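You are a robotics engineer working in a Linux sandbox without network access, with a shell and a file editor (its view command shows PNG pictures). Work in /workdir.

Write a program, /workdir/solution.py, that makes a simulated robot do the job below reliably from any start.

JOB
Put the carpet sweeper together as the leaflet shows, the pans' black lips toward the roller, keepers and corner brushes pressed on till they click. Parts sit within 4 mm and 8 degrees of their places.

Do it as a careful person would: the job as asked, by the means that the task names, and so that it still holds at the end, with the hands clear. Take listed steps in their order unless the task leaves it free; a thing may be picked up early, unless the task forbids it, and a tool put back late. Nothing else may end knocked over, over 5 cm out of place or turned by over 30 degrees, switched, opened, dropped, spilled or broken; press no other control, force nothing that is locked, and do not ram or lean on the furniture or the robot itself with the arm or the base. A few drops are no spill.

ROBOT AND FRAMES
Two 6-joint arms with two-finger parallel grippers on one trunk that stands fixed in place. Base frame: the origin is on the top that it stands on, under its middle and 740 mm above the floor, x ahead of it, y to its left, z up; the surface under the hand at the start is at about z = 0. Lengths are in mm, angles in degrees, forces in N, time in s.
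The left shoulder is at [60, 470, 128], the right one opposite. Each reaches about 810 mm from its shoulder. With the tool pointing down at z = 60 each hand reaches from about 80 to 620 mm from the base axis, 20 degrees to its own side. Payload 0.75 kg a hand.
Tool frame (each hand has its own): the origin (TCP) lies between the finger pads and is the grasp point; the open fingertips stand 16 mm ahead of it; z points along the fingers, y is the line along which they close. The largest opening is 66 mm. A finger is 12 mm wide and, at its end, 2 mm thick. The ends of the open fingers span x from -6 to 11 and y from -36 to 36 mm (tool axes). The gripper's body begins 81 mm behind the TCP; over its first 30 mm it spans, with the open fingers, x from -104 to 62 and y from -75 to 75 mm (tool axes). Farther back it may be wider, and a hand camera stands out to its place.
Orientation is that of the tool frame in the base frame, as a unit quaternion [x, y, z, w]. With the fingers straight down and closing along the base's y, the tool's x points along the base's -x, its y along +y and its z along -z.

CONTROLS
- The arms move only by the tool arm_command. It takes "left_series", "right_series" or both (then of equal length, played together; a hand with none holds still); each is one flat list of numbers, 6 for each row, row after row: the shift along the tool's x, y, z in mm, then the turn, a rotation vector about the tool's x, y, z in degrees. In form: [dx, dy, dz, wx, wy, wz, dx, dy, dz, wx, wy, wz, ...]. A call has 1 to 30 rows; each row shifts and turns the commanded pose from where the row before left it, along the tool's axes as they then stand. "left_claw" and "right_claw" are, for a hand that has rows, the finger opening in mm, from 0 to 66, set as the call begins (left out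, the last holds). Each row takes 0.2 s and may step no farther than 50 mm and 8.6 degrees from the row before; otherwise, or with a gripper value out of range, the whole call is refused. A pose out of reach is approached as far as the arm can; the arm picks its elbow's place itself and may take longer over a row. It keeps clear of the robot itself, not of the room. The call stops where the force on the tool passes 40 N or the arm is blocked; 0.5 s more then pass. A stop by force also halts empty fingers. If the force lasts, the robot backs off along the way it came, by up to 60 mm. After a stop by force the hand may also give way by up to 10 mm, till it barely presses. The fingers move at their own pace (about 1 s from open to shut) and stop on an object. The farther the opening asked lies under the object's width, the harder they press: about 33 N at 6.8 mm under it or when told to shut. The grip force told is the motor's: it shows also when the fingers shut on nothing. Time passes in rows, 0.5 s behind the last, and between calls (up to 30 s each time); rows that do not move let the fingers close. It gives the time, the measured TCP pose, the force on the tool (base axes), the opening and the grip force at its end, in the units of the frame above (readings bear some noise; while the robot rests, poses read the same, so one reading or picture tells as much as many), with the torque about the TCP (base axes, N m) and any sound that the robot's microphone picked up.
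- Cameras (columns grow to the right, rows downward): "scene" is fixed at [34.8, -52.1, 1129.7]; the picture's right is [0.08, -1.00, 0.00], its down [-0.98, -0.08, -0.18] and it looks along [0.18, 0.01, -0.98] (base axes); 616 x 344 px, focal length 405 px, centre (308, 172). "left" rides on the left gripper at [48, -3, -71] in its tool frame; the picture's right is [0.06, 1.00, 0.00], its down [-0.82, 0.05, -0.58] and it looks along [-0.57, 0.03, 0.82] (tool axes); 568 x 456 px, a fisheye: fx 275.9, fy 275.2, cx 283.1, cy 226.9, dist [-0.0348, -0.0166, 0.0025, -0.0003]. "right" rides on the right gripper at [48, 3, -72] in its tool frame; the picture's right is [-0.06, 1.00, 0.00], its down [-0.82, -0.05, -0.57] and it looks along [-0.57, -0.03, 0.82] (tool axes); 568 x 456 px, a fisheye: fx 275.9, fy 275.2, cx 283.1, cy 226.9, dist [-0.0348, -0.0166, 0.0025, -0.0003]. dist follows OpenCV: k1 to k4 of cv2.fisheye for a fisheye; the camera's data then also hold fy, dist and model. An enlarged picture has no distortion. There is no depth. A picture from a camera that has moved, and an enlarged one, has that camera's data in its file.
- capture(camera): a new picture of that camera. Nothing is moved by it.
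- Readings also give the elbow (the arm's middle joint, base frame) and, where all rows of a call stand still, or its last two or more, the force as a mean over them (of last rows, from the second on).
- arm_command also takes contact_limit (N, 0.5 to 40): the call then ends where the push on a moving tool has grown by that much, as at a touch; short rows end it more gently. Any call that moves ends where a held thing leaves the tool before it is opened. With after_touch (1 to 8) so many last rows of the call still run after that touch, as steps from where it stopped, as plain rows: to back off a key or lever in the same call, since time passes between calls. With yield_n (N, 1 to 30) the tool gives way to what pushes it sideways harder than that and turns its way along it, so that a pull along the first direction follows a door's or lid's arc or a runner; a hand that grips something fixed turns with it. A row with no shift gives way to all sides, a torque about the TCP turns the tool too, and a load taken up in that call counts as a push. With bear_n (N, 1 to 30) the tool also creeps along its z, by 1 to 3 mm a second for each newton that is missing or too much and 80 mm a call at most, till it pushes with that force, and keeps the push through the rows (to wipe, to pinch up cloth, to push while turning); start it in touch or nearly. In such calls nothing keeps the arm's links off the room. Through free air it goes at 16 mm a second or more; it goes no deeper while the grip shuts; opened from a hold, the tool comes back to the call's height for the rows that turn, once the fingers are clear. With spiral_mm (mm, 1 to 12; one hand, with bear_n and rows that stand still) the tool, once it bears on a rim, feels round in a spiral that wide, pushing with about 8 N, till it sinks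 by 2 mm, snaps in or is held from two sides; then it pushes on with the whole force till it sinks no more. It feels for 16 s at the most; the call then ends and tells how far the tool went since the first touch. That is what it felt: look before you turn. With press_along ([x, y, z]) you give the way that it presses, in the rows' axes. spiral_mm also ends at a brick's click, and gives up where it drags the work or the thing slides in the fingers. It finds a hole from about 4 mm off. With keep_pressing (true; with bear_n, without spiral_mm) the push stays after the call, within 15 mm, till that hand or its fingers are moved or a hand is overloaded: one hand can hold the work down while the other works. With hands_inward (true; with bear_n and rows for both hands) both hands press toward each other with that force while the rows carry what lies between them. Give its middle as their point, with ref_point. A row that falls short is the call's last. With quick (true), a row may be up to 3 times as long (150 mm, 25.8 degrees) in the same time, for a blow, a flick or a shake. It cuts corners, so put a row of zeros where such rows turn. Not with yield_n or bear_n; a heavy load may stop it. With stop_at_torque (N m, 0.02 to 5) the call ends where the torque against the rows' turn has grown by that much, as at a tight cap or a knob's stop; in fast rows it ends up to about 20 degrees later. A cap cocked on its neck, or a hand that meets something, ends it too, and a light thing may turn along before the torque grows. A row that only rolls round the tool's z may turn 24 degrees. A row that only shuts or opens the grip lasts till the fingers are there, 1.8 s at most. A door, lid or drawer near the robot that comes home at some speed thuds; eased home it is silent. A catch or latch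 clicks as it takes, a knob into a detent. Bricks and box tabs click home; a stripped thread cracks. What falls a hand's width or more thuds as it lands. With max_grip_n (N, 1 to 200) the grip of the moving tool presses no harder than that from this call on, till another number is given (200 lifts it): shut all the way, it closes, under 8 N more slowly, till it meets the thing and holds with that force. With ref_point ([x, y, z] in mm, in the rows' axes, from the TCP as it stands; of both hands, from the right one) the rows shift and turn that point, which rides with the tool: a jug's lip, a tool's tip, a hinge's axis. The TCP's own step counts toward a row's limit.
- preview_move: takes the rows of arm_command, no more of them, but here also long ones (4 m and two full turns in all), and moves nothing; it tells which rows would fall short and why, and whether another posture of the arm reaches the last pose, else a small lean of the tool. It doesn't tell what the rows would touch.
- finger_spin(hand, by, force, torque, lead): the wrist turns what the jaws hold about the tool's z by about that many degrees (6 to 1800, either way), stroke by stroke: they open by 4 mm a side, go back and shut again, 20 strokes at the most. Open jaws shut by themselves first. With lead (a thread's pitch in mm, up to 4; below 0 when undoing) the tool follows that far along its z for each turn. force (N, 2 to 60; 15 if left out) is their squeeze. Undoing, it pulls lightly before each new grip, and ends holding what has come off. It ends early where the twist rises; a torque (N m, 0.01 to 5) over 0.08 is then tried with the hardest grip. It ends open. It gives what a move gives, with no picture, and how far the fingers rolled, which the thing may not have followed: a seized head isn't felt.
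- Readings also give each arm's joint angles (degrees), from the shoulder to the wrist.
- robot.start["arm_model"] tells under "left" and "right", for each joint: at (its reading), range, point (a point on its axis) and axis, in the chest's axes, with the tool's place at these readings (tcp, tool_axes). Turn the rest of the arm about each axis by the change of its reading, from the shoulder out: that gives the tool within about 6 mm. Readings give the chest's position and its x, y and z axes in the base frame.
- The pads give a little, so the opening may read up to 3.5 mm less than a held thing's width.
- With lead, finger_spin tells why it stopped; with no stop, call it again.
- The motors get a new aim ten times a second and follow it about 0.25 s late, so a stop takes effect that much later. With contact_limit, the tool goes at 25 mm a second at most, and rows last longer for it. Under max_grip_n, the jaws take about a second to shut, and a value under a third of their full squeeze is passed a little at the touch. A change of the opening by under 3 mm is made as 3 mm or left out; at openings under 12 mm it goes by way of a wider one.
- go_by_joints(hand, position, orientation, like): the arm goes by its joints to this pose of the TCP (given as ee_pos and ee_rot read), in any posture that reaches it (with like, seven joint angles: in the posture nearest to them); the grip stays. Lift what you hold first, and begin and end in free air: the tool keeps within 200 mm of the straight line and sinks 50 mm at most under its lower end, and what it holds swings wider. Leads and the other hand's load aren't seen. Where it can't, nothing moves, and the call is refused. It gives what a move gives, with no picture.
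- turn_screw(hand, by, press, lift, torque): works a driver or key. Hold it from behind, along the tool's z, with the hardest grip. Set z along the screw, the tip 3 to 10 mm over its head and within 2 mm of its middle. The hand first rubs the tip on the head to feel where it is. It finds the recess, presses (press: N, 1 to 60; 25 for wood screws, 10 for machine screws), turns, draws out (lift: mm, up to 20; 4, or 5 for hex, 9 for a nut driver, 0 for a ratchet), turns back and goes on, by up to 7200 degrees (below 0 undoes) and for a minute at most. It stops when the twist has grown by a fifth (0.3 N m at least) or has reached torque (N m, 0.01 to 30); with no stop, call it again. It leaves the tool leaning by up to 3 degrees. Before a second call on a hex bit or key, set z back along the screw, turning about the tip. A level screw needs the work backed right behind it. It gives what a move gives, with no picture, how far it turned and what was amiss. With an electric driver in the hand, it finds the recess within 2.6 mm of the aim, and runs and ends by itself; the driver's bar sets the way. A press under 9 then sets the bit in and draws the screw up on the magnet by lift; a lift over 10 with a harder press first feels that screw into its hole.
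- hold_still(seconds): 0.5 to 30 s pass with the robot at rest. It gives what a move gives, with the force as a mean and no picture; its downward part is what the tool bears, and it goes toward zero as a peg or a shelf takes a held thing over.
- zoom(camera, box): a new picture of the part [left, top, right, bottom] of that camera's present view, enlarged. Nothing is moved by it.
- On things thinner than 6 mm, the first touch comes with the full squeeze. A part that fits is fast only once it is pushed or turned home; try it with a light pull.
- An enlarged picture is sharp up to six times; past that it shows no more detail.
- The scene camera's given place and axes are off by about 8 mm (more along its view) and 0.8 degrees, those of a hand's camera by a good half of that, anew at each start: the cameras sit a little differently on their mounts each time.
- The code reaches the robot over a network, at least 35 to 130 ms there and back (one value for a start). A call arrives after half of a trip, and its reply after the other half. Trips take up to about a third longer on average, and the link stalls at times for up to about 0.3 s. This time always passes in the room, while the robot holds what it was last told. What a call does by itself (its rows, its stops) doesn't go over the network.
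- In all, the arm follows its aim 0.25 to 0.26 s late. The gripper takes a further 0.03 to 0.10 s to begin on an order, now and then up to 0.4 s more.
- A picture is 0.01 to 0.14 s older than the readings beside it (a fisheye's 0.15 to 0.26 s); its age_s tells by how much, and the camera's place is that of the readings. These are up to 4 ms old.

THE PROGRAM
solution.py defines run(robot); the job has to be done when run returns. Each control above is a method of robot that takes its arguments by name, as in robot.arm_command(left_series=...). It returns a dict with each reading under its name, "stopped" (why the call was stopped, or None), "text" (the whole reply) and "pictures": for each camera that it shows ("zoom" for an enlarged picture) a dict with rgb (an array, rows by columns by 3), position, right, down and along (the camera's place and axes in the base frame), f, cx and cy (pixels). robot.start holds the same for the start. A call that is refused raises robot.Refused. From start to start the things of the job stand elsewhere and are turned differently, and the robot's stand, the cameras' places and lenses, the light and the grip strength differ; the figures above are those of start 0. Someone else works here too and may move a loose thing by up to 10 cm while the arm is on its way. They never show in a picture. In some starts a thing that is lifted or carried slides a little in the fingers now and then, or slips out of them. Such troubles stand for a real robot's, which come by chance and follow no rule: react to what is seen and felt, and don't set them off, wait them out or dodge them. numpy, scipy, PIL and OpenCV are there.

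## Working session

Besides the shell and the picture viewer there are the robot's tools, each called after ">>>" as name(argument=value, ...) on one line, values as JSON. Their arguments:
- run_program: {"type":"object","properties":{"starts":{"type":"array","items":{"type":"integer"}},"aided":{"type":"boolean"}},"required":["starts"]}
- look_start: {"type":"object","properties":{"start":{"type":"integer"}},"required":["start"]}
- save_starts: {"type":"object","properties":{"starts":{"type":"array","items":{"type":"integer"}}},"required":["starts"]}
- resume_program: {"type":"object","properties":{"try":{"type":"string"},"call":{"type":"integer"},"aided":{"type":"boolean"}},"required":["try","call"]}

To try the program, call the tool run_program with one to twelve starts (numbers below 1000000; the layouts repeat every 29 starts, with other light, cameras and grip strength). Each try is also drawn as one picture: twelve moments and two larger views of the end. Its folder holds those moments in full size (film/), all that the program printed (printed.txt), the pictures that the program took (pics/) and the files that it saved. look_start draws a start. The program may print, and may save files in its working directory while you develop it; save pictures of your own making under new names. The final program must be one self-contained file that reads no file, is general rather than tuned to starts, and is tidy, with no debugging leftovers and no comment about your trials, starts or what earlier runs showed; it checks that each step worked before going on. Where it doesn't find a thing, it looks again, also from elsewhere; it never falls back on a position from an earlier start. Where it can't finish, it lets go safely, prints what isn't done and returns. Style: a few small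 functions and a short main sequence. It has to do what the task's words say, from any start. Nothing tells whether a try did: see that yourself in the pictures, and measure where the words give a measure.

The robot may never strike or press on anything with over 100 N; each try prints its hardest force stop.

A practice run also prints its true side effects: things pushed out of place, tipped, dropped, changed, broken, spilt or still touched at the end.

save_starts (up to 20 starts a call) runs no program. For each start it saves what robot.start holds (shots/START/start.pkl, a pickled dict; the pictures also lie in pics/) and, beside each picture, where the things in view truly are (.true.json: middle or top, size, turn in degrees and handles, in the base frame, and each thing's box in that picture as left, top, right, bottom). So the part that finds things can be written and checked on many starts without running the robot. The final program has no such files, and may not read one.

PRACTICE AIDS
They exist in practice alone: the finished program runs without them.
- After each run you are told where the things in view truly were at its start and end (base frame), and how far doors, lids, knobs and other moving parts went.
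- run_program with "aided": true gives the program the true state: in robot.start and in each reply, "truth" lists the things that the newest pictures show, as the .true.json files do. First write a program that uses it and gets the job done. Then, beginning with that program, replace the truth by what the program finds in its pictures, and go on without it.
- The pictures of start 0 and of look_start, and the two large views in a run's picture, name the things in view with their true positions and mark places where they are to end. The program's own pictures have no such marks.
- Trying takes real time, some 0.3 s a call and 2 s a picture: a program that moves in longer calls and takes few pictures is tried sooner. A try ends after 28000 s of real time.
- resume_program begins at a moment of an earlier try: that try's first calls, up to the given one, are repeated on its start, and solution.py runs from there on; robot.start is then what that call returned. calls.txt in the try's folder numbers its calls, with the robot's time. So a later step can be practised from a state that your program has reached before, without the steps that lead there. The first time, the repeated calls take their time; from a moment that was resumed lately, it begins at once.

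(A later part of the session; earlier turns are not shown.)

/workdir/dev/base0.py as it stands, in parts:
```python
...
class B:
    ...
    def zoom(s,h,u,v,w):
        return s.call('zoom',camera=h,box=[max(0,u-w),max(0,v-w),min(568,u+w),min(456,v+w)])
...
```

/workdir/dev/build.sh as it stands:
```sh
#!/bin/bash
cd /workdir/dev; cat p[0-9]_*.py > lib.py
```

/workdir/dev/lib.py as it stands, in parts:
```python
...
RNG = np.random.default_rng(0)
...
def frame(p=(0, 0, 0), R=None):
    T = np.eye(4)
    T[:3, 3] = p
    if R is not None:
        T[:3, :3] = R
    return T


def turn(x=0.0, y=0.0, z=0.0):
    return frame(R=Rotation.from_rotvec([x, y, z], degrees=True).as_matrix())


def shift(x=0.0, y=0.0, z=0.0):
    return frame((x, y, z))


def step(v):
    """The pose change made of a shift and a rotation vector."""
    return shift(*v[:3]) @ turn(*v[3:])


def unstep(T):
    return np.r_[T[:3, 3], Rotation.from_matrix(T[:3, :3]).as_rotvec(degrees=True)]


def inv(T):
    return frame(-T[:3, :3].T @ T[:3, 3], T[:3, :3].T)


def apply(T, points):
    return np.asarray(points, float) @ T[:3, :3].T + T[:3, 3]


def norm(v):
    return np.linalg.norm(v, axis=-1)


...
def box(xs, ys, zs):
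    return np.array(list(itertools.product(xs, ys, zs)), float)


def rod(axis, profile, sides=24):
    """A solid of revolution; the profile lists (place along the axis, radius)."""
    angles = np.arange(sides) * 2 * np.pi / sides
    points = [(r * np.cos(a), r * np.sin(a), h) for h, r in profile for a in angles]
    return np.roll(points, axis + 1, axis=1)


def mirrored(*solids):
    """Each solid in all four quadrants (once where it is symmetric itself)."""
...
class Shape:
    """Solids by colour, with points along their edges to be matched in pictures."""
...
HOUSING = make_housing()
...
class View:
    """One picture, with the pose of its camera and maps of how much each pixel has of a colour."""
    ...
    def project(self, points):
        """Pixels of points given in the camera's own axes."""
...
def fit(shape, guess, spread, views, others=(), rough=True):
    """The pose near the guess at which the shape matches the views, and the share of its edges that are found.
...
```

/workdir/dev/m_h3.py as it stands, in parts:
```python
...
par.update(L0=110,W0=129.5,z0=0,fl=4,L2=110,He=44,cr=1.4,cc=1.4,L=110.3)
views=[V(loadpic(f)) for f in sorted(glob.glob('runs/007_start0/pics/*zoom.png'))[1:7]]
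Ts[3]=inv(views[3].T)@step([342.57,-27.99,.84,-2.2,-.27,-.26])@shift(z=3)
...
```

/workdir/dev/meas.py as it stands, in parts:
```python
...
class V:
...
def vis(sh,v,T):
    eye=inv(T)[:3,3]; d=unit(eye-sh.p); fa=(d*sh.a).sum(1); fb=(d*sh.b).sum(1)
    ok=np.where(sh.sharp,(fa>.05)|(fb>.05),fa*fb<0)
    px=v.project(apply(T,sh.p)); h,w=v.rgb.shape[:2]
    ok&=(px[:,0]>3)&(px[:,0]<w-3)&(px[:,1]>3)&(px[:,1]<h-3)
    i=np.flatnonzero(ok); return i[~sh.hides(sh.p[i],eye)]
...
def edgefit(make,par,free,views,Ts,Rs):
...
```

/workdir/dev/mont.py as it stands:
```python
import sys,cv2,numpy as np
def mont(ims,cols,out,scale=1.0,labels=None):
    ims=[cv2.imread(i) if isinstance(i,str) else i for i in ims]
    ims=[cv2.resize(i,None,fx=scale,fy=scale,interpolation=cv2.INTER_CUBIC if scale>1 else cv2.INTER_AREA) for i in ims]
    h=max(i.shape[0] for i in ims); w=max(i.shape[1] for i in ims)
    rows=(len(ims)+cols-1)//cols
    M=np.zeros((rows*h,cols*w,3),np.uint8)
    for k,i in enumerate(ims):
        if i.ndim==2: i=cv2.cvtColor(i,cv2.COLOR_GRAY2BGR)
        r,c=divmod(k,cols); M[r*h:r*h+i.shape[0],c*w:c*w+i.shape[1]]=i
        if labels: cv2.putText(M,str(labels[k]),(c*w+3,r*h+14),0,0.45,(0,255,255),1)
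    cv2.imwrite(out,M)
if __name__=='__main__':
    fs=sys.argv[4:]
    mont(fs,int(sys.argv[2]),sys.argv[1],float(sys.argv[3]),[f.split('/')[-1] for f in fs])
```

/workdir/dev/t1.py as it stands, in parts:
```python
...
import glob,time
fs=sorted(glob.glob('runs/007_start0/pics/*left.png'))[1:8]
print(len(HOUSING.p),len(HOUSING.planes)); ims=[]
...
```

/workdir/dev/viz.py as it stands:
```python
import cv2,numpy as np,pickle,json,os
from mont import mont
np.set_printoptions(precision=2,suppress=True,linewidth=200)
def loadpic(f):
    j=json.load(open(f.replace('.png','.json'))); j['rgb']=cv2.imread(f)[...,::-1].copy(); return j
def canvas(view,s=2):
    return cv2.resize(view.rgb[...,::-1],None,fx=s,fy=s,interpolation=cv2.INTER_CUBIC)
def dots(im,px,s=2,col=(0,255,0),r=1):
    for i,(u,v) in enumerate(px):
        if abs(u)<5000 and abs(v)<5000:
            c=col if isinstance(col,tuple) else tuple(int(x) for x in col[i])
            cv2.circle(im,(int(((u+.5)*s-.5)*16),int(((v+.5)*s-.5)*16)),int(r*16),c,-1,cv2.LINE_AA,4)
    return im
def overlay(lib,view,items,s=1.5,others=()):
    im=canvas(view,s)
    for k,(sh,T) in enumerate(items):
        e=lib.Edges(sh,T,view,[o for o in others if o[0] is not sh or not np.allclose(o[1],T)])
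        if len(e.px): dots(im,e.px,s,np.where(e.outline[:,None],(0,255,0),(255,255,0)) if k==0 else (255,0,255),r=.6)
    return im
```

View /workdir/out/a.png

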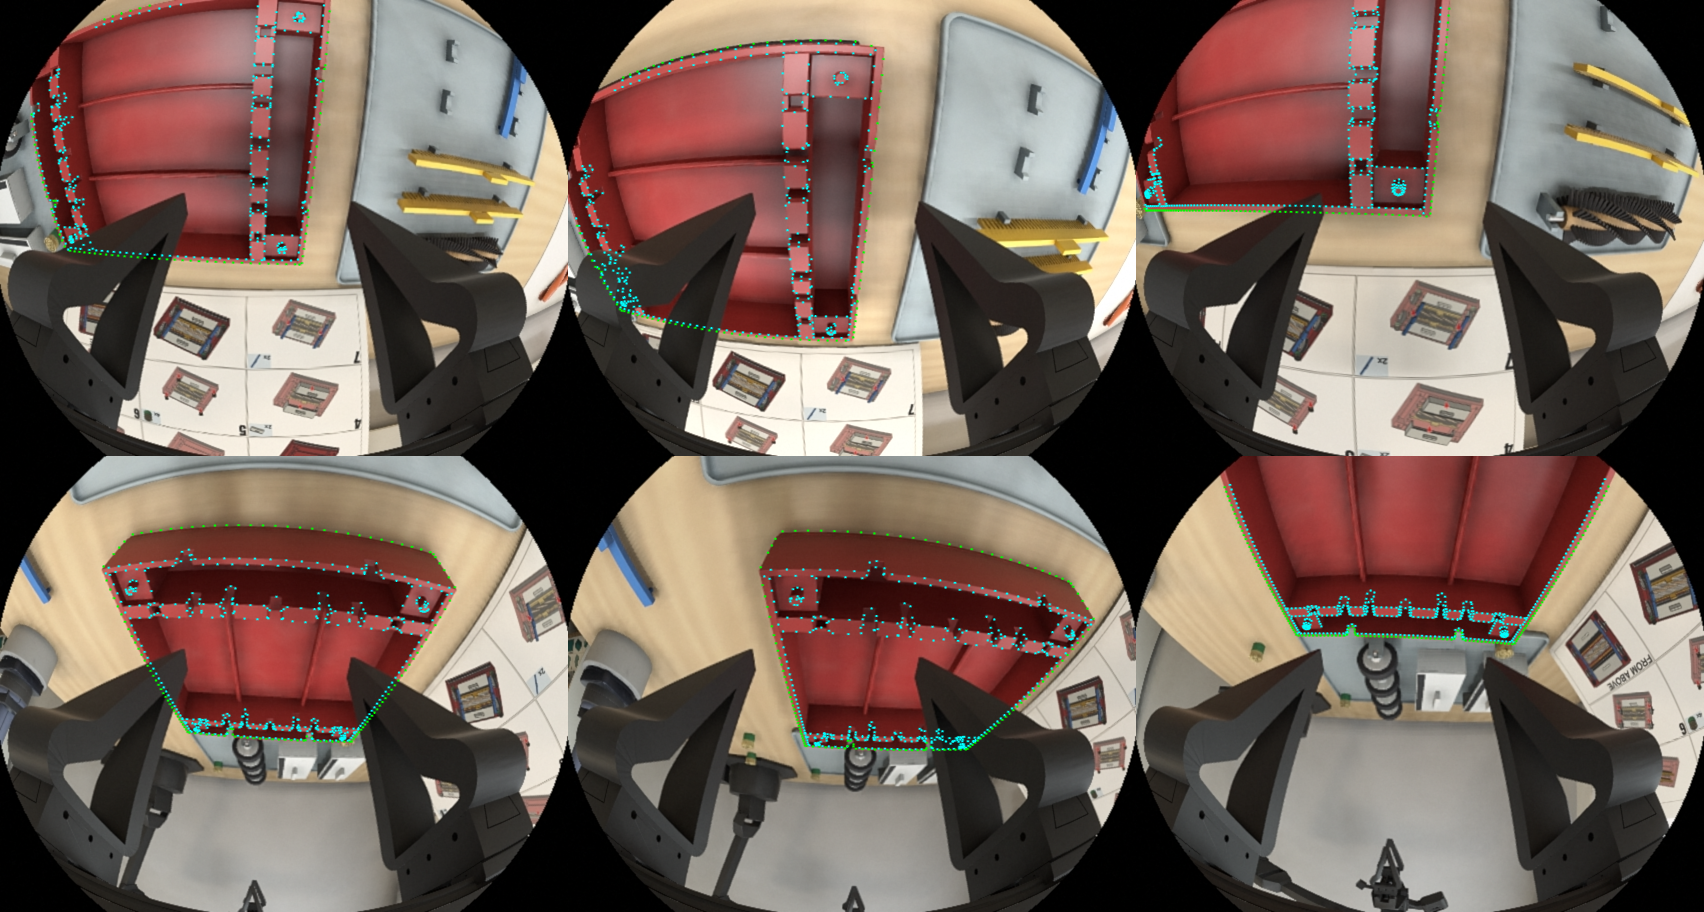

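```bash
cd /workdir; export OMP_NUM_THREADS=1 OPENBLAS_NUM_THREADS=1; cat > dev/m_p.py <<'E'
import lib,glob,sys
from meas import *
def G(p): return type('',(),p)
# all parts: long axis = y, origin: top centre at given z; frame z as on the holder
def comb(p):
    g=G(p); return dict(yellow=[box((-g.t,g.t),(-95,95),(g.b0,g.b1)),box((-g.tt,g.tt),(-g.tl,g.tl),(g.b1,24.5)),box((-g.ht,g.ht),(-g.hl,g.hl),(g.h0,g.b0))])
def keeper(p):
    g=G(p); return dict(blue=[box((-g.w,g.w),(-88,88),(g.b0,g.b1)),box((-g.tt,g.tt),(-g.tl,g.tl),(g.b1,11.5))]+mirrored(rod(2,[(g.p0,g.pr),(g.b0,g.pr)],12)+[0,80,0]))
def pan(p):
    g=G(p); return dict(white=[box((g.x0,g.x1),(-82.5,82.5),(g.z1-g.th,g.z1)),box((g.t0,g.t1),(-g.tl,g.tl),(g.z1,26)),box((g.x1-2,g.x1),(-82.5,82.5),(g.z0,g.z1-g.th)),
      box((g.x0,g.x1-2),(82.5-g.sw,82.5),(g.z0,g.z1-g.th)),box((g.x0,g.x1-2),(-82.5,-82.5+g.sw),(g.z0,g.z1-g.th))],dark=[box((g.s0,g.s1),(-g.sl,g.sl),(g.z1,g.z1+.3))])
def wheel(p):
    g=G(p); return dict(dark=[rod(1,[(-g.w,g.r2),(-g.w2,25),(g.w2,25),(g.w,g.r2)],32)],white=[rod(1,[(-g.dw,g.dr),(g.dw,g.dr)],32),rod(1,[(-g.hw,g.hr2),(-g.hw2,g.hr),(g.hw2,g.hr),(g.hw,g.hr2)])],steel=[rod(1,[(-21,g.ar),(21,g.ar)])])
def roller(p):
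    g=G(p); return dict(steel=[rod(1,[(-g.cw,g.cr2),(-g.cw2,g.cr),(g.cw2,g.cr),(g.cw,g.cr2)]),rod(1,[(-95,g.ar),(95,g.ar)])],dark=[rod(1,[(-g.bw,21.5),(g.bw,21.5)])])
def brush(p):
    g=G(p); return dict(green=[rod(2,[(-11.5,g.r),(g.z,g.r)])],steel=[rod(2,[(g.z,g.r1),(11.5,g.r2)])])
D='runs/007_start0/pics/'; Z=sorted(glob.glob(D+'*zoom.png'))
eL=shift(8,-10,0); eR=shift(0,0,0)
jobs=dict(
 comb=(comb,dict(t=2.5,b0=-6,b1=11,tt=2.6,tl=16,ht=1.5,hl=80,h0=-24.5),[(7,shift(403,300,31)),(7,shift(358,300,31)),(8,shift(403,300,31)),(8,shift(358,300,31)),(9,shift(403,300,31)),(9,shift(358,300,31))],eL),
 keeper=(keeper,dict(w=6,b0=-4,b1=1,tt=4.5,tl=17,p0=-11.5,pr=2.8),[(10,shift(232,344,15)@turn(z=82)),(11,shift(107,170,12)@turn(z=7)),(12,shift(107,170,12)@turn(z=7))],eL),
 pan=(pan,dict(x0=-31,x1=31,z1=12,th=2,t0=-4,t1=4,tl=25,z0=-26,sw=2,s0=-29,s1=-19,sl=80),[(13,shift(388,-310,30)),(16,shift(388,-310,30)),(16,shift(475,-310,30)),(17,shift(388,-310,30)),(17,shift(475,-310,30))],eR),
 wheel=(wheel,dict(w=7,w2=5.5,r2=23.5,dw=7.5,dr=17,hw=14,hw2=12,hr=7.5,hr2=5.5,ar=3),[(14,shift(309,-406,31)),(15,shift(309,-342,31)),(13,shift(309,-278,31)),(13,shift(309,-214,31)),(16,shift(309,-278,31)),(16,shift(309,-342,31))],eR),
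 brush=(brush,dict(r=11,z=0,r1=10,r2=11.5),[(18,shift(119,-230,12)),(19,shift(119,-230,12))],eR))
ims=[]
for name in sys.argv[1:]:
    f,par,obs,e=jobs[name]; make=lambda p:Shape(1.51,**f(p)); sh=lib.Shape(2,**f(par)); views=[];Ts=[]
    for k,T in obs:
        pic=loadpic(Z[k]); lv=lib.View(pic,np.zeros(2)); best=None
        for t in range(6):
            T1,q=lib.fit(sh,e@T@step(RNG.normal(size=6)*[6,6,2,0,0,0]),[7,7,5,2,2,2],[lv])
            if best is None or q>best[1]: best=T1,q
        T1,q=best; print(unstep(inv(T)@T1),q); v=V(pic); views.append(v); Ts.append(inv(v.T)@T1)
    par,Ts=edgefit(make,par,list(par),views,Ts,[8,6,4,3,2])
    pickle.dump((par,Ts),open(f'out/{name}.pkl','wb'))
    sh=Shape(3,**f(par)); d={}
    for (k,_),v,T in zip(obs,views,Ts):
        d.setdefault(k,canvas(v,1)); dots(d[k],v.project(apply(T,sh.p[vis(sh,v,T)])),1,(0,0,255),.7)
    ims+=list(d.values())[:3]
mont(ims,3,'out/a.png')
E
python3 dev/m_p.py comb keeper pan | grep -v '^[8643] '
```

```text
[ 14.05 -13.98  -1.57  -1.51  -0.97   1.25] 0.8520408163265306
[ 14.78 -13.92  -7.    -0.03  -1.04   1.01] 0.806930693069307
[ 11.98 -14.02   2.25  -0.64  -3.91   1.45] 0.8138424821002387
[ 11.63 -14.54   1.41  -0.41  -2.87   1.28] 0.8489208633093526
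[ -3.78 -12.29   1.02  -1.22  -0.63   1.52] 0.9078498293515358
[ -3.08 -13.23  -0.88  -0.17   0.83   1.46] 0.8026666666666666
2 0.15 {'t': 2.54, 'b0': -7.67, 'b1': 9.21, 'tt': 2.36, 'tl': 14.95, 'ht': 1.77, 'hl': 80.06, 'h0': -25.81}
[-20.49  -2.59 -11.83   0.7    5.23   0.39] 0.8980891719745223
[ -9.25 -25.67   0.55  -0.85   2.2    0.63] 0.6925465838509317
[-18.9   -1.15  -4.88   0.84   0.34   1.16] 0.9080118694362018
2 0.14 {'w': 5.85, 'b0': -2.07, 'b1': 2.82, 'tt': 5.64, 'tl': 15.83, 'p0': -9.0, 'pr': 2.94}
[-3.61 -4.54  3.07 -3.05  2.    0.6 ] 0.5712074303405573
[ 2.53  3.65  2.94 -2.98 -0.18 -0.13] 0.5800604229607251
[  0.69 -12.05   4.09  -2.28  -0.5    1.21] 0.7059620596205962
[ 0.72 -2.54 -0.85 -0.52  1.15  2.11] 0.39184397163120566
[-11.38  -4.36  -7.65  -2.03   2.77   2.07] 0.7564841498559077
2 0.13 {'x0': -30.36, 'x1': 30.8, 'z1': 11.29, 'th': 3.9, 't0': -4.72, 't1': 2.97, 'tl': 24.63, 'z0': -27.33, 'sw': 0.02, 's0': -29.71, 's1': -19.79, 'sl': 79.9}
```

View /workdir/out/a.png

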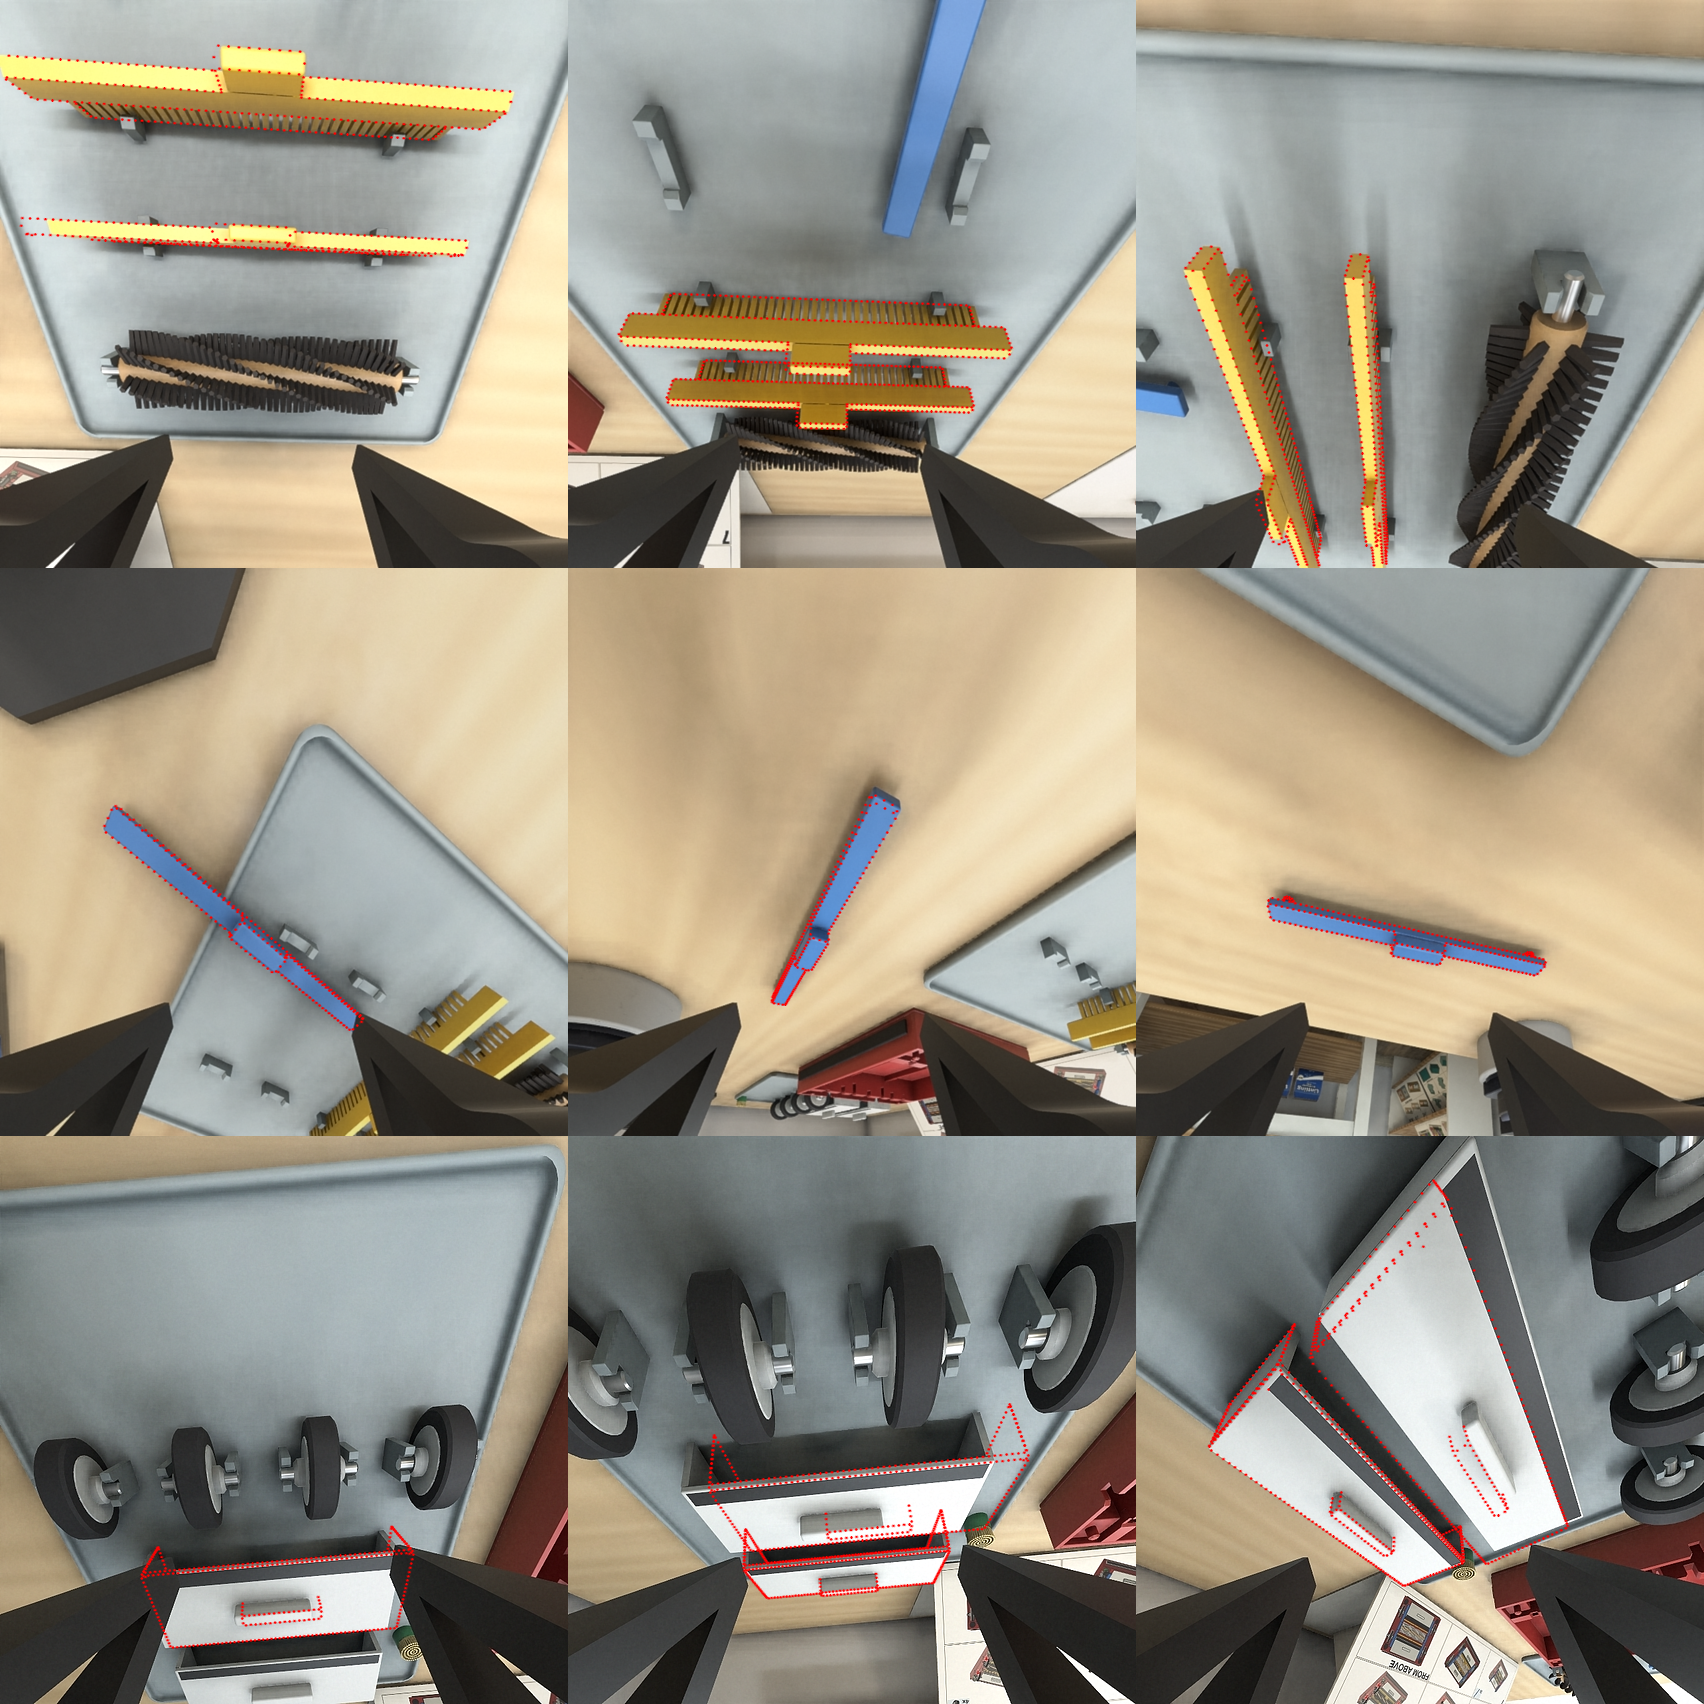

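```bash
cd /workdir; export OMP_NUM_THREADS=1 OPENBLAS_NUM_THREADS=1
cat > dev/p4_kin.py <<'E'


# ---------------------------------------------------------------- the arms' geometry

SIDE = {"left": 1, "right": -1}
UPPER, FORE, HAND = np.array([59.5, 0, 300.0]), 300.0, 199.7
LIMITS = np.array([[-170, -100, 22, -170, 12, -170], [170, 68, 174, 170, 122, 170]])


def shoulder(side):
    return np.array([60.0, 470.0 * SIDE[side], 128.0])


def links(side, q):
    """The frames behind each of the six joints; the last one is the tool's."""
    T, frames = frame(shoulder(side)), []
    for move in (turn(z=q[0]), turn(y=q[1]), frame(UPPER) @ turn(y=q[2]), shift(z=FORE) @ turn(z=q[3]),
                 turn(y=q[4]), turn(z=q[5]) @ shift(z=HAND)):
        T = T @ move
        frames.append(T)
    return frames


def forward(side, q):
    return links(side, q)[-1]


def joints_for(side, tool):
    """The joint angles (elbow up) for a tool pose; the arm is stretched if the pose lies too far out."""
    x, y, z = tool[:3, 3] - HAND * tool[:3, 2] - shoulder(side)
    out, upper, crank = np.hypot(x, y), norm(UPPER), np.arctan2(UPPER[0], UPPER[2])
    bend = np.arccos(np.clip((out ** 2 + z ** 2 - upper ** 2 - FORE ** 2) / (2 * upper * FORE), -1, 1))
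    lift = np.arctan2(out, z) - np.arctan2(FORE * np.sin(bend), upper + FORE * np.cos(bend)) - crank
    swing, lift, bend = np.degrees([np.arctan2(y, x), lift, bend + crank])
    R = (inv(turn(z=swing) @ turn(y=lift + bend)) @ tool)[:3, :3]
    wrist = np.arctan2(R[1, 2], R[0, 2]), np.arccos(np.clip(R[2, 2], -1, 1)), np.arctan2(R[2, 1], -R[2, 0])
    return np.r_[swing, lift, bend, np.degrees(wrist)]


def downward(p, yaw=0.0, pitch=0.0, roll=0.0):
    """A tool pose with the fingers down; at yaw 0 the camera is on the robot's side of them."""
    return frame(p) @ turn(z=yaw) @ turn(y=180) @ turn(y=pitch) @ turn(x=roll)
E
dev/build.sh
cat > solution.py <<'E'
import sys; sys.path.insert(0,'/workdir/dev')
from lib import *
import pickle,time
def run(robot):
    log=[]; st={'r':robot.start}
    def tool(h): return frame(st['r'][h+'_ee_pos'],Rotation.from_quat(st['r'][h+'_ee_rot']).as_matrix())
    cmd={h:tool(h) for h in SIDE}
    def send(h,Ts,**k):
        rows=[]
        for T in Ts: rows+=[float(v) for v in unstep(inv(cmd[h])@T)]; cmd[h]=T
        while rows: st['r']=robot.arm_command(**{h+'_series':rows[:180]},**k); rows=rows[180:]
        if st['r']['stopped']: print(st['r']['stopped'])
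    def go(h,T,**k):
        T0=cmd[h]; d=unstep(inv(T0)@T); n=int(max(norm(d[:3])/35,norm(d[3:])/7.5))+1
        send(h,[frame(T0[:3,3]+(T[:3,3]-T0[:3,3])*f,(T0@turn(*d[3:]*f))[:3,:3]) for f in np.arange(1,n+1)/n],**k)
    def rec(tag,h,cam=None):
        r=robot.capture(camera=cam or h) if cam!=0 else None
        log.append((tag,h,cmd[h],st['r'],r))
    t0=time.time()
    go('left',downward([330,400,220])); go('right',downward([330,-400,220]))
    c=np.array([t for t in robot.start['truth'] if 'housing' in t['name']][0]['centre'])
    for h,s in SIDE.items():
        for x,y,z,yaw,pitch in [(0,120,200,0,0),(-70,110,120,0,0),(60,130,120,0,0),(0,140,120,-50,0),(0,60,130,-90,-15),(-110,20,130,-30,-10),(-170,130,130,-50,-20),(0,250,150,-90,-20),(130,200,170,-140,-15),(0,120,160,-150,0),(0,130,170,60,10),(-50,60,130,0,0)]:
            go(h,downward([c[0]+x,c[1]+s*y,z],s*yaw,pitch)); send(h,[cmd[h]]); rec('cal',h)
        if robot.start['left_ee_pos'][1]>400 and h=='left':
            q0=joints_for(h,cmd[h]); k=0
            for a in np.r_[np.arange(0,1.7,.2),np.arange(1.6,-1.7,-.2),np.arange(-1.6,1.7,.2)]:
                send(h,[forward(h,q0+a*np.array([1,1,-1,1,1,1]))]); rec('hyst',h,0 if k%3 else None); k+=1
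        go(h,downward([330,s*330,200]))
        for o in (66,35,0,66):
            send(h,[cmd[h]],**{h+'_claw':o}); send(h,[cmd[h]]); rec('fingers',h)
    if robot.start['left_ee_pos'][1]>400:
        go('left',downward([330,200,230],-90,-45))
        for yaw,o in [(0,66),(0,0),(45,30),(90,66),(90,0),(180,66)]:
            go('right',downward([280,-80,230],yaw),right_claw=o); send('right',[cmd['right']]*3); rec('grip','right','left')
    print(time.time()-t0)
    pickle.dump((robot.start,log),open('log.pkl','wb'))
E
```

```text
(no output)
```

>>> run_program(starts=[0,1,8], aided=true)

```text
start 0: the program ran to its end; ended at 146 s after 177 calls; force stops 0; side effects: none; picture: runs/008_start0/film.png
truly, at the start (base frame, mm): carpet sweeper housing middle [347.0, -9.0, 24.0], turned -91.0 degrees; brush roller middle [467.0, 300.0, 29.0], turned -90.0 degrees; sweeper comb middle [403.0, 300.0, 31.0], turned -90.0 degrees; dust pan middle [475.0, -310.0, 30.0], turned -90.0 degrees; sweeper wheel middle [309.0, -214.0, 31.0], turned -90.0 degrees; sweeper wheel middle [309.0, -278.0, 31.0], turned -90.0 degrees; sweeper comb middle [358.0, 300.0, 31.0], turned -90.0 degrees; dust pan middle [388.0, -310.0, 30.0], turned -90.0 degrees; sweeper wheel middle [309.0, -342.0, 31.0], turned -90.0 degrees; sweeper wheel middle [309.0, -406.0, 31.0], turned -90.0 degrees; axle keeper middle [107.0, 170.0, 12.0], turned 7.0 degrees; corner brush middle [119.0, -230.0, 12.0], turned -152.0 degrees; corner brush middle [218.0, -426.0, 16.0], turned -1.0 degrees; axle keeper middle [232.0, 344.0, 15.0], turned 82.0 degrees; corner brush middle [461.0, -194.0, 16.0], turned 106.0 degrees; corner brush middle [86.0, -348.0, 12.0], turned 110.0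 degrees
truly, at the end (base frame, mm): carpet sweeper housing middle [347.0, -9.0, 24.0], turned -91.0 degrees; brush roller middle [467.0, 300.0, 29.0], turned -90.0 degrees; sweeper comb middle [403.0, 300.0, 31.0], turned -90.0 degrees; dust pan middle [475.0, -310.0, 30.0], turned -90.0 degrees; sweeper wheel middle [309.0, -214.0, 31.0], turned -90.0 degrees; sweeper wheel middle [309.0, -278.0, 31.0], turned -90.0 degrees; sweeper comb middle [358.0, 300.0, 31.0], turned -90.0 degrees; dust pan middle [388.0, -310.0, 30.0], turned -90.0 degrees; sweeper wheel middle [309.0, -342.0, 31.0], turned -90.0 degrees; sweeper wheel middle [309.0, -406.0, 31.0], turned -90.0 degrees; axle keeper middle [107.0, 170.0, 12.0], turned 7.0 degrees; corner brush middle [119.0, -230.0, 12.0], turned -152.0 degrees; corner brush middle [218.0, -426.0, 16.0], turned -1.0 degrees; axle keeper middle [232.0, 344.0, 15.0], turned 82.0 degrees; corner brush middle [461.0, -194.0, 16.0], turned 106.0 degrees; corner brush middle [86.0, -348.0, 12.0], turned 110.0 degrees
141.70091724395752

start 1: the program ran to its end; ended at 93 s after 100 calls; force stops 0; side effects: none; picture: runs/008_start1/film.png
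truly, at the start (base frame, mm): carpet sweeper housing middle [341.0, 15.0, 24.0], turned -89.0 degrees; brush roller middle [460.0, 321.0, 29.0], turned -93.0 degrees; sweeper comb middle [395.0, 324.0, 31.0], turned -93.0 degrees; dust pan middle [475.0, -310.0, 30.0], turned -90.0 degrees; sweeper wheel middle [309.0, -214.0, 31.0], turned -90.0 degrees; sweeper wheel middle [309.0, -278.0, 31.0], turned -90.0 degrees; sweeper comb middle [350.0, 326.0, 31.0], turned -93.0 degrees; dust pan middle [388.0, -310.0, 30.0], turned -90.0 degrees; sweeper wheel middle [309.0, -342.0, 31.0], turned -90.0 degrees; sweeper wheel middle [309.0, -406.0, 31.0], turned -90.0 degrees; axle keeper middle [549.0, 315.0, 14.0], turned -152.0 degrees; corner brush middle [192.0, -102.0, 12.0], turned 31.0 degrees; corner brush middle [172.0, -286.0, 12.0], turned 175.0 degrees; axle keeper middle [109.0, -34.0, 12.0], turned 8.0 degrees; corner brush middle [118.0, -192.0, 12.0], turned -124.0 degrees; corner brush middle [225.0, -214.0, 16.0], turned -71.0 degrees
truly, at the end (base frame, mm): carpet sweeper housing middle [341.0, 15.0, 24.0], turned -89.0 degrees; brush roller middle [460.0, 321.0, 29.0], turned -93.0 degrees; sweeper comb middle [395.0, 324.0, 31.0], turned -93.0 degrees; dust pan middle [475.0, -310.0, 30.0], turned -90.0 degrees; sweeper wheel middle [309.0, -214.0, 31.0], turned -90.0 degrees; sweeper wheel middle [309.0, -278.0, 31.0], turned -90.0 degrees; sweeper comb middle [350.0, 326.0, 31.0], turned -93.0 degrees; dust pan middle [388.0, -310.0, 30.0], turned -90.0 degrees; sweeper wheel middle [309.0, -342.0, 31.0], turned -90.0 degrees; sweeper wheel middle [309.0, -406.0, 31.0], turned -90.0 degrees; axle keeper middle [549.0, 315.0, 14.0],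 turned -152.0 degrees; corner brush middle [192.0, -102.0, 12.0], turned 31.0 degrees; corner brush middle [172.0, -286.0, 12.0], turned 175.0 degrees; axle keeper middle [109.0, -34.0, 12.0], turned 8.0 degrees; corner brush middle [118.0, -192.0, 12.0], turned -124.0 degrees; corner brush middle [225.0, -214.0, 16.0], turned -71.0 degrees
90.60126256942749

start 8: the program ran to its end; ended at 89 s after 100 calls; force stops 0; side effects: none; picture: runs/008_start8/film.png
truly, at the start (base frame, mm): carpet sweeper housing middle [338.0, -5.0, 24.0], turned -90.0 degrees; brush roller middle [463.0, 292.0, 29.0], turned -89.0 degrees; sweeper comb middle [398.0, 291.0, 31.0], turned -89.0 degrees; dust pan middle [475.0, -310.0, 30.0], turned -90.0 degrees; sweeper wheel middle [309.0, -214.0, 31.0], turned -90.0 degrees; sweeper wheel middle [309.0, -278.0, 31.0], turned -90.0 degrees; sweeper comb middle [353.0, 290.0, 31.0], turned -89.0 degrees; dust pan middle [388.0, -310.0, 30.0], turned -90.0 degrees; sweeper wheel middle [309.0, -342.0, 31.0], turned -90.0 degrees; sweeper wheel middle [309.0, -406.0, 31.0], turned -90.0 degrees; axle keeper middle [209.0, 169.0, 15.0], turned 96.0 degrees; corner brush middle [165.0, -103.0, 12.0], turned -147.0 degrees; corner brush middle [126.0, -216.0, 12.0], turned 51.0 degrees; axle keeper middle [220.0, 303.0, 16.0], turned 1.0 degrees; corner brush middle [270.0, -164.0, 12.0], turned -9.0 degrees; corner brush middle [101.0, -76.0, 12.0], turned -21.0 degrees
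truly, at the end (base frame, mm): carpet sweeper housing middle [338.0, -5.0, 24.0], turned -90.0 degrees; brush roller middle [463.0, 292.0, 29.0], turned -89.0 degrees; sweeper comb middle [398.0, 291.0, 31.0], turned -89.0 degrees; dust pan middle [475.0, -310.0, 30.0], turned -90.0 degrees; sweeper wheel middle [309.0, -214.0, 31.0], turned -90.0 degrees; sweeper wheel middle [309.0, -278.0, 31.0], turned -90.0 degrees; sweeper comb middle [353.0, 290.0, 31.0], turned -89.0 degrees; dust pan middle [388.0, -310.0, 30.0], turned -90.0 degrees; sweeper wheel middle [309.0, -342.0, 31.0], turned -90.0 degrees; sweeper wheel middle [309.0, -406.0, 31.0], turned -90.0 degrees; axle keeper middle [209.0, 169.0, 15.0], turned 96.0 degrees; corner brush middle [165.0, -103.0, 12.0], turned -147.0 degrees; corner brush middle [126.0, -216.0, 12.0], turned 51.0 degrees; axle keeper middle [220.0, 303.0, 16.0], turned 1.0 degrees; corner brush middle [270.0, -164.0, 12.0], turned -9.0 degrees; corner brush middle [101.0, -76.0, 12.0], turned -21.0 degrees
87.63778877258301
```

```bash
ls /workdir/runs
```

```text
002_start1
004_start0
005_start0
006_start0
007_start0
008_start0
008_start1
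008_start8
```

```bash
cd /workdir; export OMP_NUM_THREADS=1 OPENBLAS_NUM_THREADS=1; cat > dev/t2.py <<'E'
from lib import *; import lib
from viz import *
from scipy.optimize import least_squares
def tool(r,h): return frame(r[h+'_ee_pos'],Rotation.from_quat(r[h+'_ee_rot']).as_matrix())
out={}
for s in (0,1,8):
    st,log=pickle.load(open(f'runs/008_start{s}/log.pkl','rb'))
    t=[t for t in st['truth'] if 'housing' in t['name']][0]; H=shift(*t['centre'][:2],0)@turn(z=t['yaw']+90)
    obs=[]
    for tag,h,cmd,r,c in log:
        if tag not in('cal','hyst'): continue
        q=joints_for(h,tool(r,h)); T=None
        if c:
            v=View(c['pictures'][h]); T,sc=max((fit(HOUSING,H,[16,16,8,3,3,3],[v]) for _ in range(2)),key=lambda x:x[1])
            obs.append((tag,h,q,tool(r,h),v.pose,T,sc,joints_for(h,cmd)))
        if tag=='hyst':
            if not any(o[0]=='hyst' for o in obs[:-1]) and c: q0=q; qc0=joints_for(h,cmd)
            print((joints_for(h,cmd)-qc0).round(1)[0],q-q0,r[h+'_force'],unstep(inv(H)@T) if c else '')
    out[s]=H,obs
pickle.dump(out,open('out/cal.pkl','wb'))
E
python3 dev/t2.py
cat > dev/t3.py <<'E'
from lib import *
from viz import *
from scipy.optimize import least_squares
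out=pickle.load(open('out/cal.pkl','rb'))
for s,(H,obs) in out.items():
  for h in SIDE:
    O=[o for o in obs if o[1]==h and o[0]=='cal' and o[6]>.55]
    def res(x,prior=True):
        e=[]
        for _,_,q,T,C,Hs,sc,qc in O:
            X=inv(T)@C; Ct=forward(h,q+x[:6])@step(x[6:12])@X
            Hm=Ct@inv(C)@Hs
            e.append(unstep(inv(H@shift(x[12],x[13],0)@turn(z=x[14]))@Hm)*[1,1,1,3,3,3])
        return np.r_[np.ravel(e),x/np.r_[[3]*6,5,5,5,1,1,1,.3,.3,.3]*.5] if prior else np.array(e)/[1,1,1,3,3,3]
    r=least_squares(res,np.zeros(15))
    print(s,h,len(O),'raw rms',res(np.zeros(15),False).std(0),'mean',res(np.zeros(15),False).mean(0),'\n  x',r.x,'\n  rms',res(r.x,False).std(0))
    if s==0 and h=='left': print(res(r.x,False))
E
python3 dev/t3.py
```

```text
0.0 [0. 0. 0. 0. 0. 0.] [1.3, -0.9, 0.0] [-1.43  5.67 -6.   -0.64 -1.44  0.8 ]
0.2 [-0.01 -0.15  0.52 -0.   -0.36  0.  ] [2.7, -3.7, 1.1] 
0.4 [-0.03 -0.28  0.7  -0.27 -0.16  0.25] [2.3, -2.8, 0.2] 
0.6 [-0.01 -0.6   1.35 -0.33 -0.38  0.29] [2.2, -3.6, 0.9] [-1.17  5.85 -6.11 -0.68 -1.36  0.82]
0.8 [-0.12 -0.96  2.08 -0.74 -0.73  0.06] [2.6, -3.2, 1.7] 
1.0 [-0.08 -1.35  2.87 -0.86 -1.18  0.15] [3.2, -3.3, 0.5] 
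1.2 [-0.22 -1.89  3.71 -1.32 -1.59  0.12] [2.5, -4.5, 0.7] [-1.39  6.   -6.07 -0.68 -1.27  0.85]
1.4 [-0.19 -2.01  3.99 -1.7  -1.55  0.13] [2.6, -2.2, -0.2] 
1.6 [-0.32 -2.27  4.42 -1.8  -1.52  0.24] [3.6, -2.7, -0.7] 
1.6 [-0.35 -2.34  4.57 -1.75 -1.7   0.2 ] [2.1, -3.3, -0.2] [-1.37  6.18 -6.09 -0.65 -1.28  0.85]
1.4 [-0.35 -2.29  4.46 -1.75 -1.38  0.19] [0.4, 1.2, -1.2] 
1.2 [-0.34 -2.33  4.15 -1.49 -1.28  0.39] [-0.2, 2.1, -1.2] 
1.0 [-0.34 -2.38  3.64 -1.42 -1.07  0.35] [-1.4, 2.4, -2.3] [-1.02  6.29 -6.15 -0.66 -1.27  0.86]
0.8 [-0.34 -2.28  2.89 -1.36 -0.79  0.31] [-2.0, 1.9, -0.8] 
0.6 [-0.3  -2.01  2.49 -1.1  -0.65  0.29] [-2.4, 3.0, -1.2] 
0.4 [-0.27 -1.64  1.56 -0.88 -0.24  0.36] [-3.2, 1.9, -0.5] [-0.84  5.98 -5.98 -0.71 -1.37  0.85]
0.2 [-0.1  -1.38  1.13 -0.74 -0.11  0.49] [-2.1, 2.6, -0.8] 
0.0 [-0.12 -0.7   0.05 -0.26  0.66  0.36] [-2.3, 3.3, -2.1] 
-0.2 [-0.15 -0.6  -0.24  0.43  0.54  0.11] [-1.3, 2.9, -0.9] [-0.79  5.57 -5.92 -0.68 -1.46  0.82]
-0.4 [-0.14 -0.22 -1.    0.38  0.77  0.13] [-2.3, 3.1, -1.5] 
-0.6 [ 0.06 -0.01 -1.43  0.37  0.99  0.21] [-2.2, 2.3, -1.0] 
-0.8 [ 0.12  0.47 -2.23  0.58  1.17  0.23] [-2.5, 2.9, -1.6] [-0.69  5.5  -6.27 -0.72 -1.44  0.81]
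-1.0 [ 0.08  0.56 -2.57  1.21  1.21  0.19] [-3.0, 2.8, -1.6] 
-1.2 [ 0.09  0.96 -3.22  1.22  1.47 -0.05] [-2.7, 3.4, -1.8] 
-1.4 [ 0.05  1.43 -4.19  2.17  1.92 -0.49] [-2.2, 3.0, -0.9] [-0.7   5.32 -6.32 -0.72 -1.41  0.79]
-1.6 [ 0.09  1.66 -4.62  2.11  1.97 -0.29] [-3.0, 3.2, -1.5] 
-1.6 [ 0.11  1.7  -4.68  2.11  1.99 -0.28] [-3.1, 2.4, -0.4] 
-1.4 [ 0.06  1.76 -4.8   2.17  1.95 -0.33] [1.6, -1.7, 0.5] [-0.68  4.96 -6.37 -0.78 -1.42  0.81]
-1.2 [ 0.06  1.82 -4.42  2.12  1.87 -0.47] [1.7, -1.8, 1.0] 
-1.0 [ 0.1   1.83 -3.94  1.27  1.73 -0.2 ] [1.7, -3.4, 1.6] 
-0.8 [ 0.09  1.68 -2.98  1.32  1.32 -0.32] [2.8, -3.5, -0.1] [-1.53  5.69 -6.18 -0.67 -1.44  0.78]
-0.6 [ 0.07  1.36 -2.37  1.32  1.03 -0.33] [2.6, -2.9, 0.4] 
-0.4 [ 0.09  0.84 -1.45  0.67  0.57  0.17] [2.7, -3.8, 1.1] 
-0.2 [ 0.09  0.7  -1.09  0.67  0.61  0.07] [3.6, -3.0, 0.9] [-1.08  5.62 -6.2  -0.67 -1.44  0.8 ]
0.0 [ 0.07  0.33 -0.44  0.04  0.27  0.16] [3.5, -2.6, -0.5] 
0.2 [ 0.06 -0.17  0.42  0.04 -0.09  0.17] [3.4, -3.4, 0.0] 
0.4 [ 0.06 -0.62  1.09 -0.6  -0.36  0.44] [2.4, -1.8, 0.1] [-0.76  6.05 -6.1  -0.64 -1.41  0.81]
0.6 [ 0.06 -0.81  1.62 -0.55 -0.54  0.4 ] [3.0, -2.6, 0.2] 
0.8 [ 0.02 -0.81  1.76 -0.81 -0.44  0.31] [2.6, -3.4, -0.2] 
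1.0 [-0.09 -1.45  2.93 -0.86 -1.13  0.24] [2.9, -3.4, 0.6] [-1.22  5.75 -5.51 -0.83 -1.41  0.84]
1.2 [-0.1  -1.77  3.52 -1.44 -1.57  0.26] [2.3, -3.1, 0.3] 
1.4 [-0.16 -1.91  3.82 -1.7  -1.48  0.15] [2.7, -2.6, 0.1] 
1.6 [-0.37 -2.22  4.4  -1.75 -1.66  0.18] [1.7, -3.4, 0.5] [-1.75  6.24 -6.36 -0.63 -1.25  0.81]
0 left 12 raw rms [8.99 9.04 2.63 0.54 0.4  0.22] mean [  2.81 -12.35  -3.63  -0.92  -0.96   0.68] 
  x [ 0.7   0.45 -0.18 -0.35  1.14  1.28 12.3   5.69 -9.42 -0.3   0.06  0.14 -0.17  0.26  0.04] 
  rms [0.45 0.55 0.53 0.11 0.13 0.05]
[[ 0.22 -0.52 -0.32 -0.02  0.01  0.03]
 [-0.18 -0.01  0.45  0.19  0.22 -0.01]
 [-0.05  0.22 -0.3  -0.04 -0.14 -0.01]
 [ 0.08 -0.18  0.13 -0.06 -0.08  0.05]
 [-0.05  1.33 -0.02  0.05 -0.04  0.04]
 [-0.62  0.6  -0.2   0.12 -0.12 -0.04]
 [ 0.71 -0.88 -0.6  -0.19 -0.07 -0.13]
 [ 0.72  0.22  1.15  0.09  0.04  0.01]
 [-0.96 -0.55 -1.01 -0.16  0.24  0.  ]
 [-0.15  0.26  0.13  0.06 -0.12  0.  ]
 [-0.1   0.12  0.32 -0.08 -0.13  0.04]
 [-0.08  0.12  0.3  -0.06 -0.17  0.02]]
0 right 12 raw rms [11.38  4.21  6.74  0.79  1.64  0.53] mean [  1.02 -18.02  -6.28  -3.65   0.78  -0.02] 
  x [ -0.19  -1.35   4.79   2.78  -6.76  -1.84  -3.08   0.71 -11.39   0.73  -0.37  -0.2   -1.26  -2.23   0.64] 
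  rms [6.22 3.66 4.88 0.52 1.21 0.63]
1 left 11 raw rms [3.27 3.39 1.81 0.23 0.26 0.13] mean [ 2.71 -2.34  1.17 -0.89  0.92  2.85] 
  x [-0.37  0.53 -0.5   1.16  0.24  2.39  0.99  2.27 -2.29  0.03 -0.23  0.27 -0.07  0.19 -0.37] 
  rms [0.48 0.35 0.56 0.1  0.13 0.03]
1 right 11 raw rms [5.88 8.2  9.   0.75 0.32 0.73] mean [-1.98 -1.5  -0.49  1.38  3.8  -4.81] 
  x [ 1.66  0.42 -0.02 -3.82 -1.73 -2.54  3.51 -1.14 -6.98 -0.19 -0.01 -0.28 -0.07 -0.15  0.14] 
  rms [0.6  0.59 0.49 0.16 0.11 0.13]
8 left 10 raw rms [6.83 6.27 2.   0.37 0.41 0.1 ] mean [-4.69  6.12  0.27  0.59 -0.88 -3.95] 
  x [ 0.06  0.05  0.06 -0.79 -0.28 -3.06 -8.49 -2.27  1.89  0.28  0.07 -0.34  0.22 -0.3  -0.4 ] 
  rms [0.52 0.7  0.1  0.14 0.19 0.06]
8 right 11 raw rms [5.09 7.75 4.32 0.43 0.35 0.28] mean [ 4.    1.51 -5.32  0.92  1.79 -3.13] 
  x [  0.82   0.39   0.05  -1.99  -0.73  -2.1   -0.42   4.   -10.98  -0.29  -0.34  -0.23   0.27   0.38   0.37] 
  rms [0.57 0.68 0.65 0.11 0.14 0.1 ]
```

```bash
cd /workdir; export OMP_NUM_THREADS=1 OPENBLAS_NUM_THREADS=1; cat > dev/t4.py <<'E'
from lib import *; import lib
from viz import *
def tool(r,h): return frame(r[h+'_ee_pos'],Rotation.from_quat(r[h+'_ee_rot']).as_matrix())
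st,log=pickle.load(open(f'runs/008_start0/log.pkl','rb'))
L=[l for l in log if l[0]=='hyst']
for tag,h,cmd,r,c in L[:12:2]:
    print(cmd[:3,3],r['left_ee_pos'],joints_for(h,cmd),joints_for(h,tool(r,h)),r['left_joint angles'])
E
python3 dev/t4.py; sed -n 30,34p runs/008_start0/calls.txt
```

```text
[297.  51. 130.] [347.5, 114.3, 156.1] [-60.51  25.86  72.25   0.    81.89 -60.51] [-50.06  17.14  80.92  -2.32  77.64 174.95] [50.1, 17.1, 0.0, 81.0, 2.2, 77.5, -175.0]
[301.27  53.09 128.72] [345.0, 115.5, 154.6] [-60.11  26.26  71.85   0.4   82.29 -60.11] [-50.09  16.86  81.62  -2.59  77.48 175.2 ] [50.1, 16.8, 0.0, 81.7, 2.6, 77.4, -175.2]
[305.52  55.22 127.44] [340.5, 117.3, 152.7] [-59.71  26.66  71.45   0.8   82.69 -59.71] [-50.18  16.18  83.    -3.07  76.92 175.01] [50.1, 16.1, 0.0, 83.1, 3.2, 76.8, -175.2]
[309.75  57.41 126.17] [335.6, 119.0, 151.5] [-59.31  27.06  71.05   1.2   83.09 -59.31] [-50.28  15.25  84.63  -3.65  76.05 175.08] [50.2, 15.2, 0.0, 84.7, 3.7, 76.0, -175.2]
[313.96  59.63 124.91] [331.5, 120.2, 150.7] [-58.91  27.46  70.65   1.6   83.49 -58.91] [-50.38  14.87  85.34  -4.13  76.13 175.19] [50.4, 14.8, 0.0, 85.4, 4.1, 76.0, -175.2]
[311.86  58.51 125.54] [331.0, 120.6, 150.6] [-59.11  27.26  70.85   1.4   83.29 -59.11] [-50.42  14.85  85.38  -4.07  76.26 175.14] [50.4, 14.8, 0.0, 85.5, 4.1, 76.1, -175.2]
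30 29.4 s arm_command
31 30.2 s arm_command
32 30.3 s capture
33 33.1 s arm_command
34 34.0 s arm_command
```

```bash
cd /workdir
ls runs/008_start0/pics | grep png | tail -16 | tr '\n' ' '; Z=(runs/008_start0/pics/*_left.png); n=${#Z[@]}; python3 dev/mont.py out/a.png 3 1 ${Z[@]:n-6:6}
```

```text
148_right.png 152_right.png 155_right.png 159_right.png 162_right.png 165_right.png 170_right.png 173_right.png 176_right.png 180_right.png 184_left.png 188_left.png 191_left.png 194_left.png 198_left.png 201_left.png 
```

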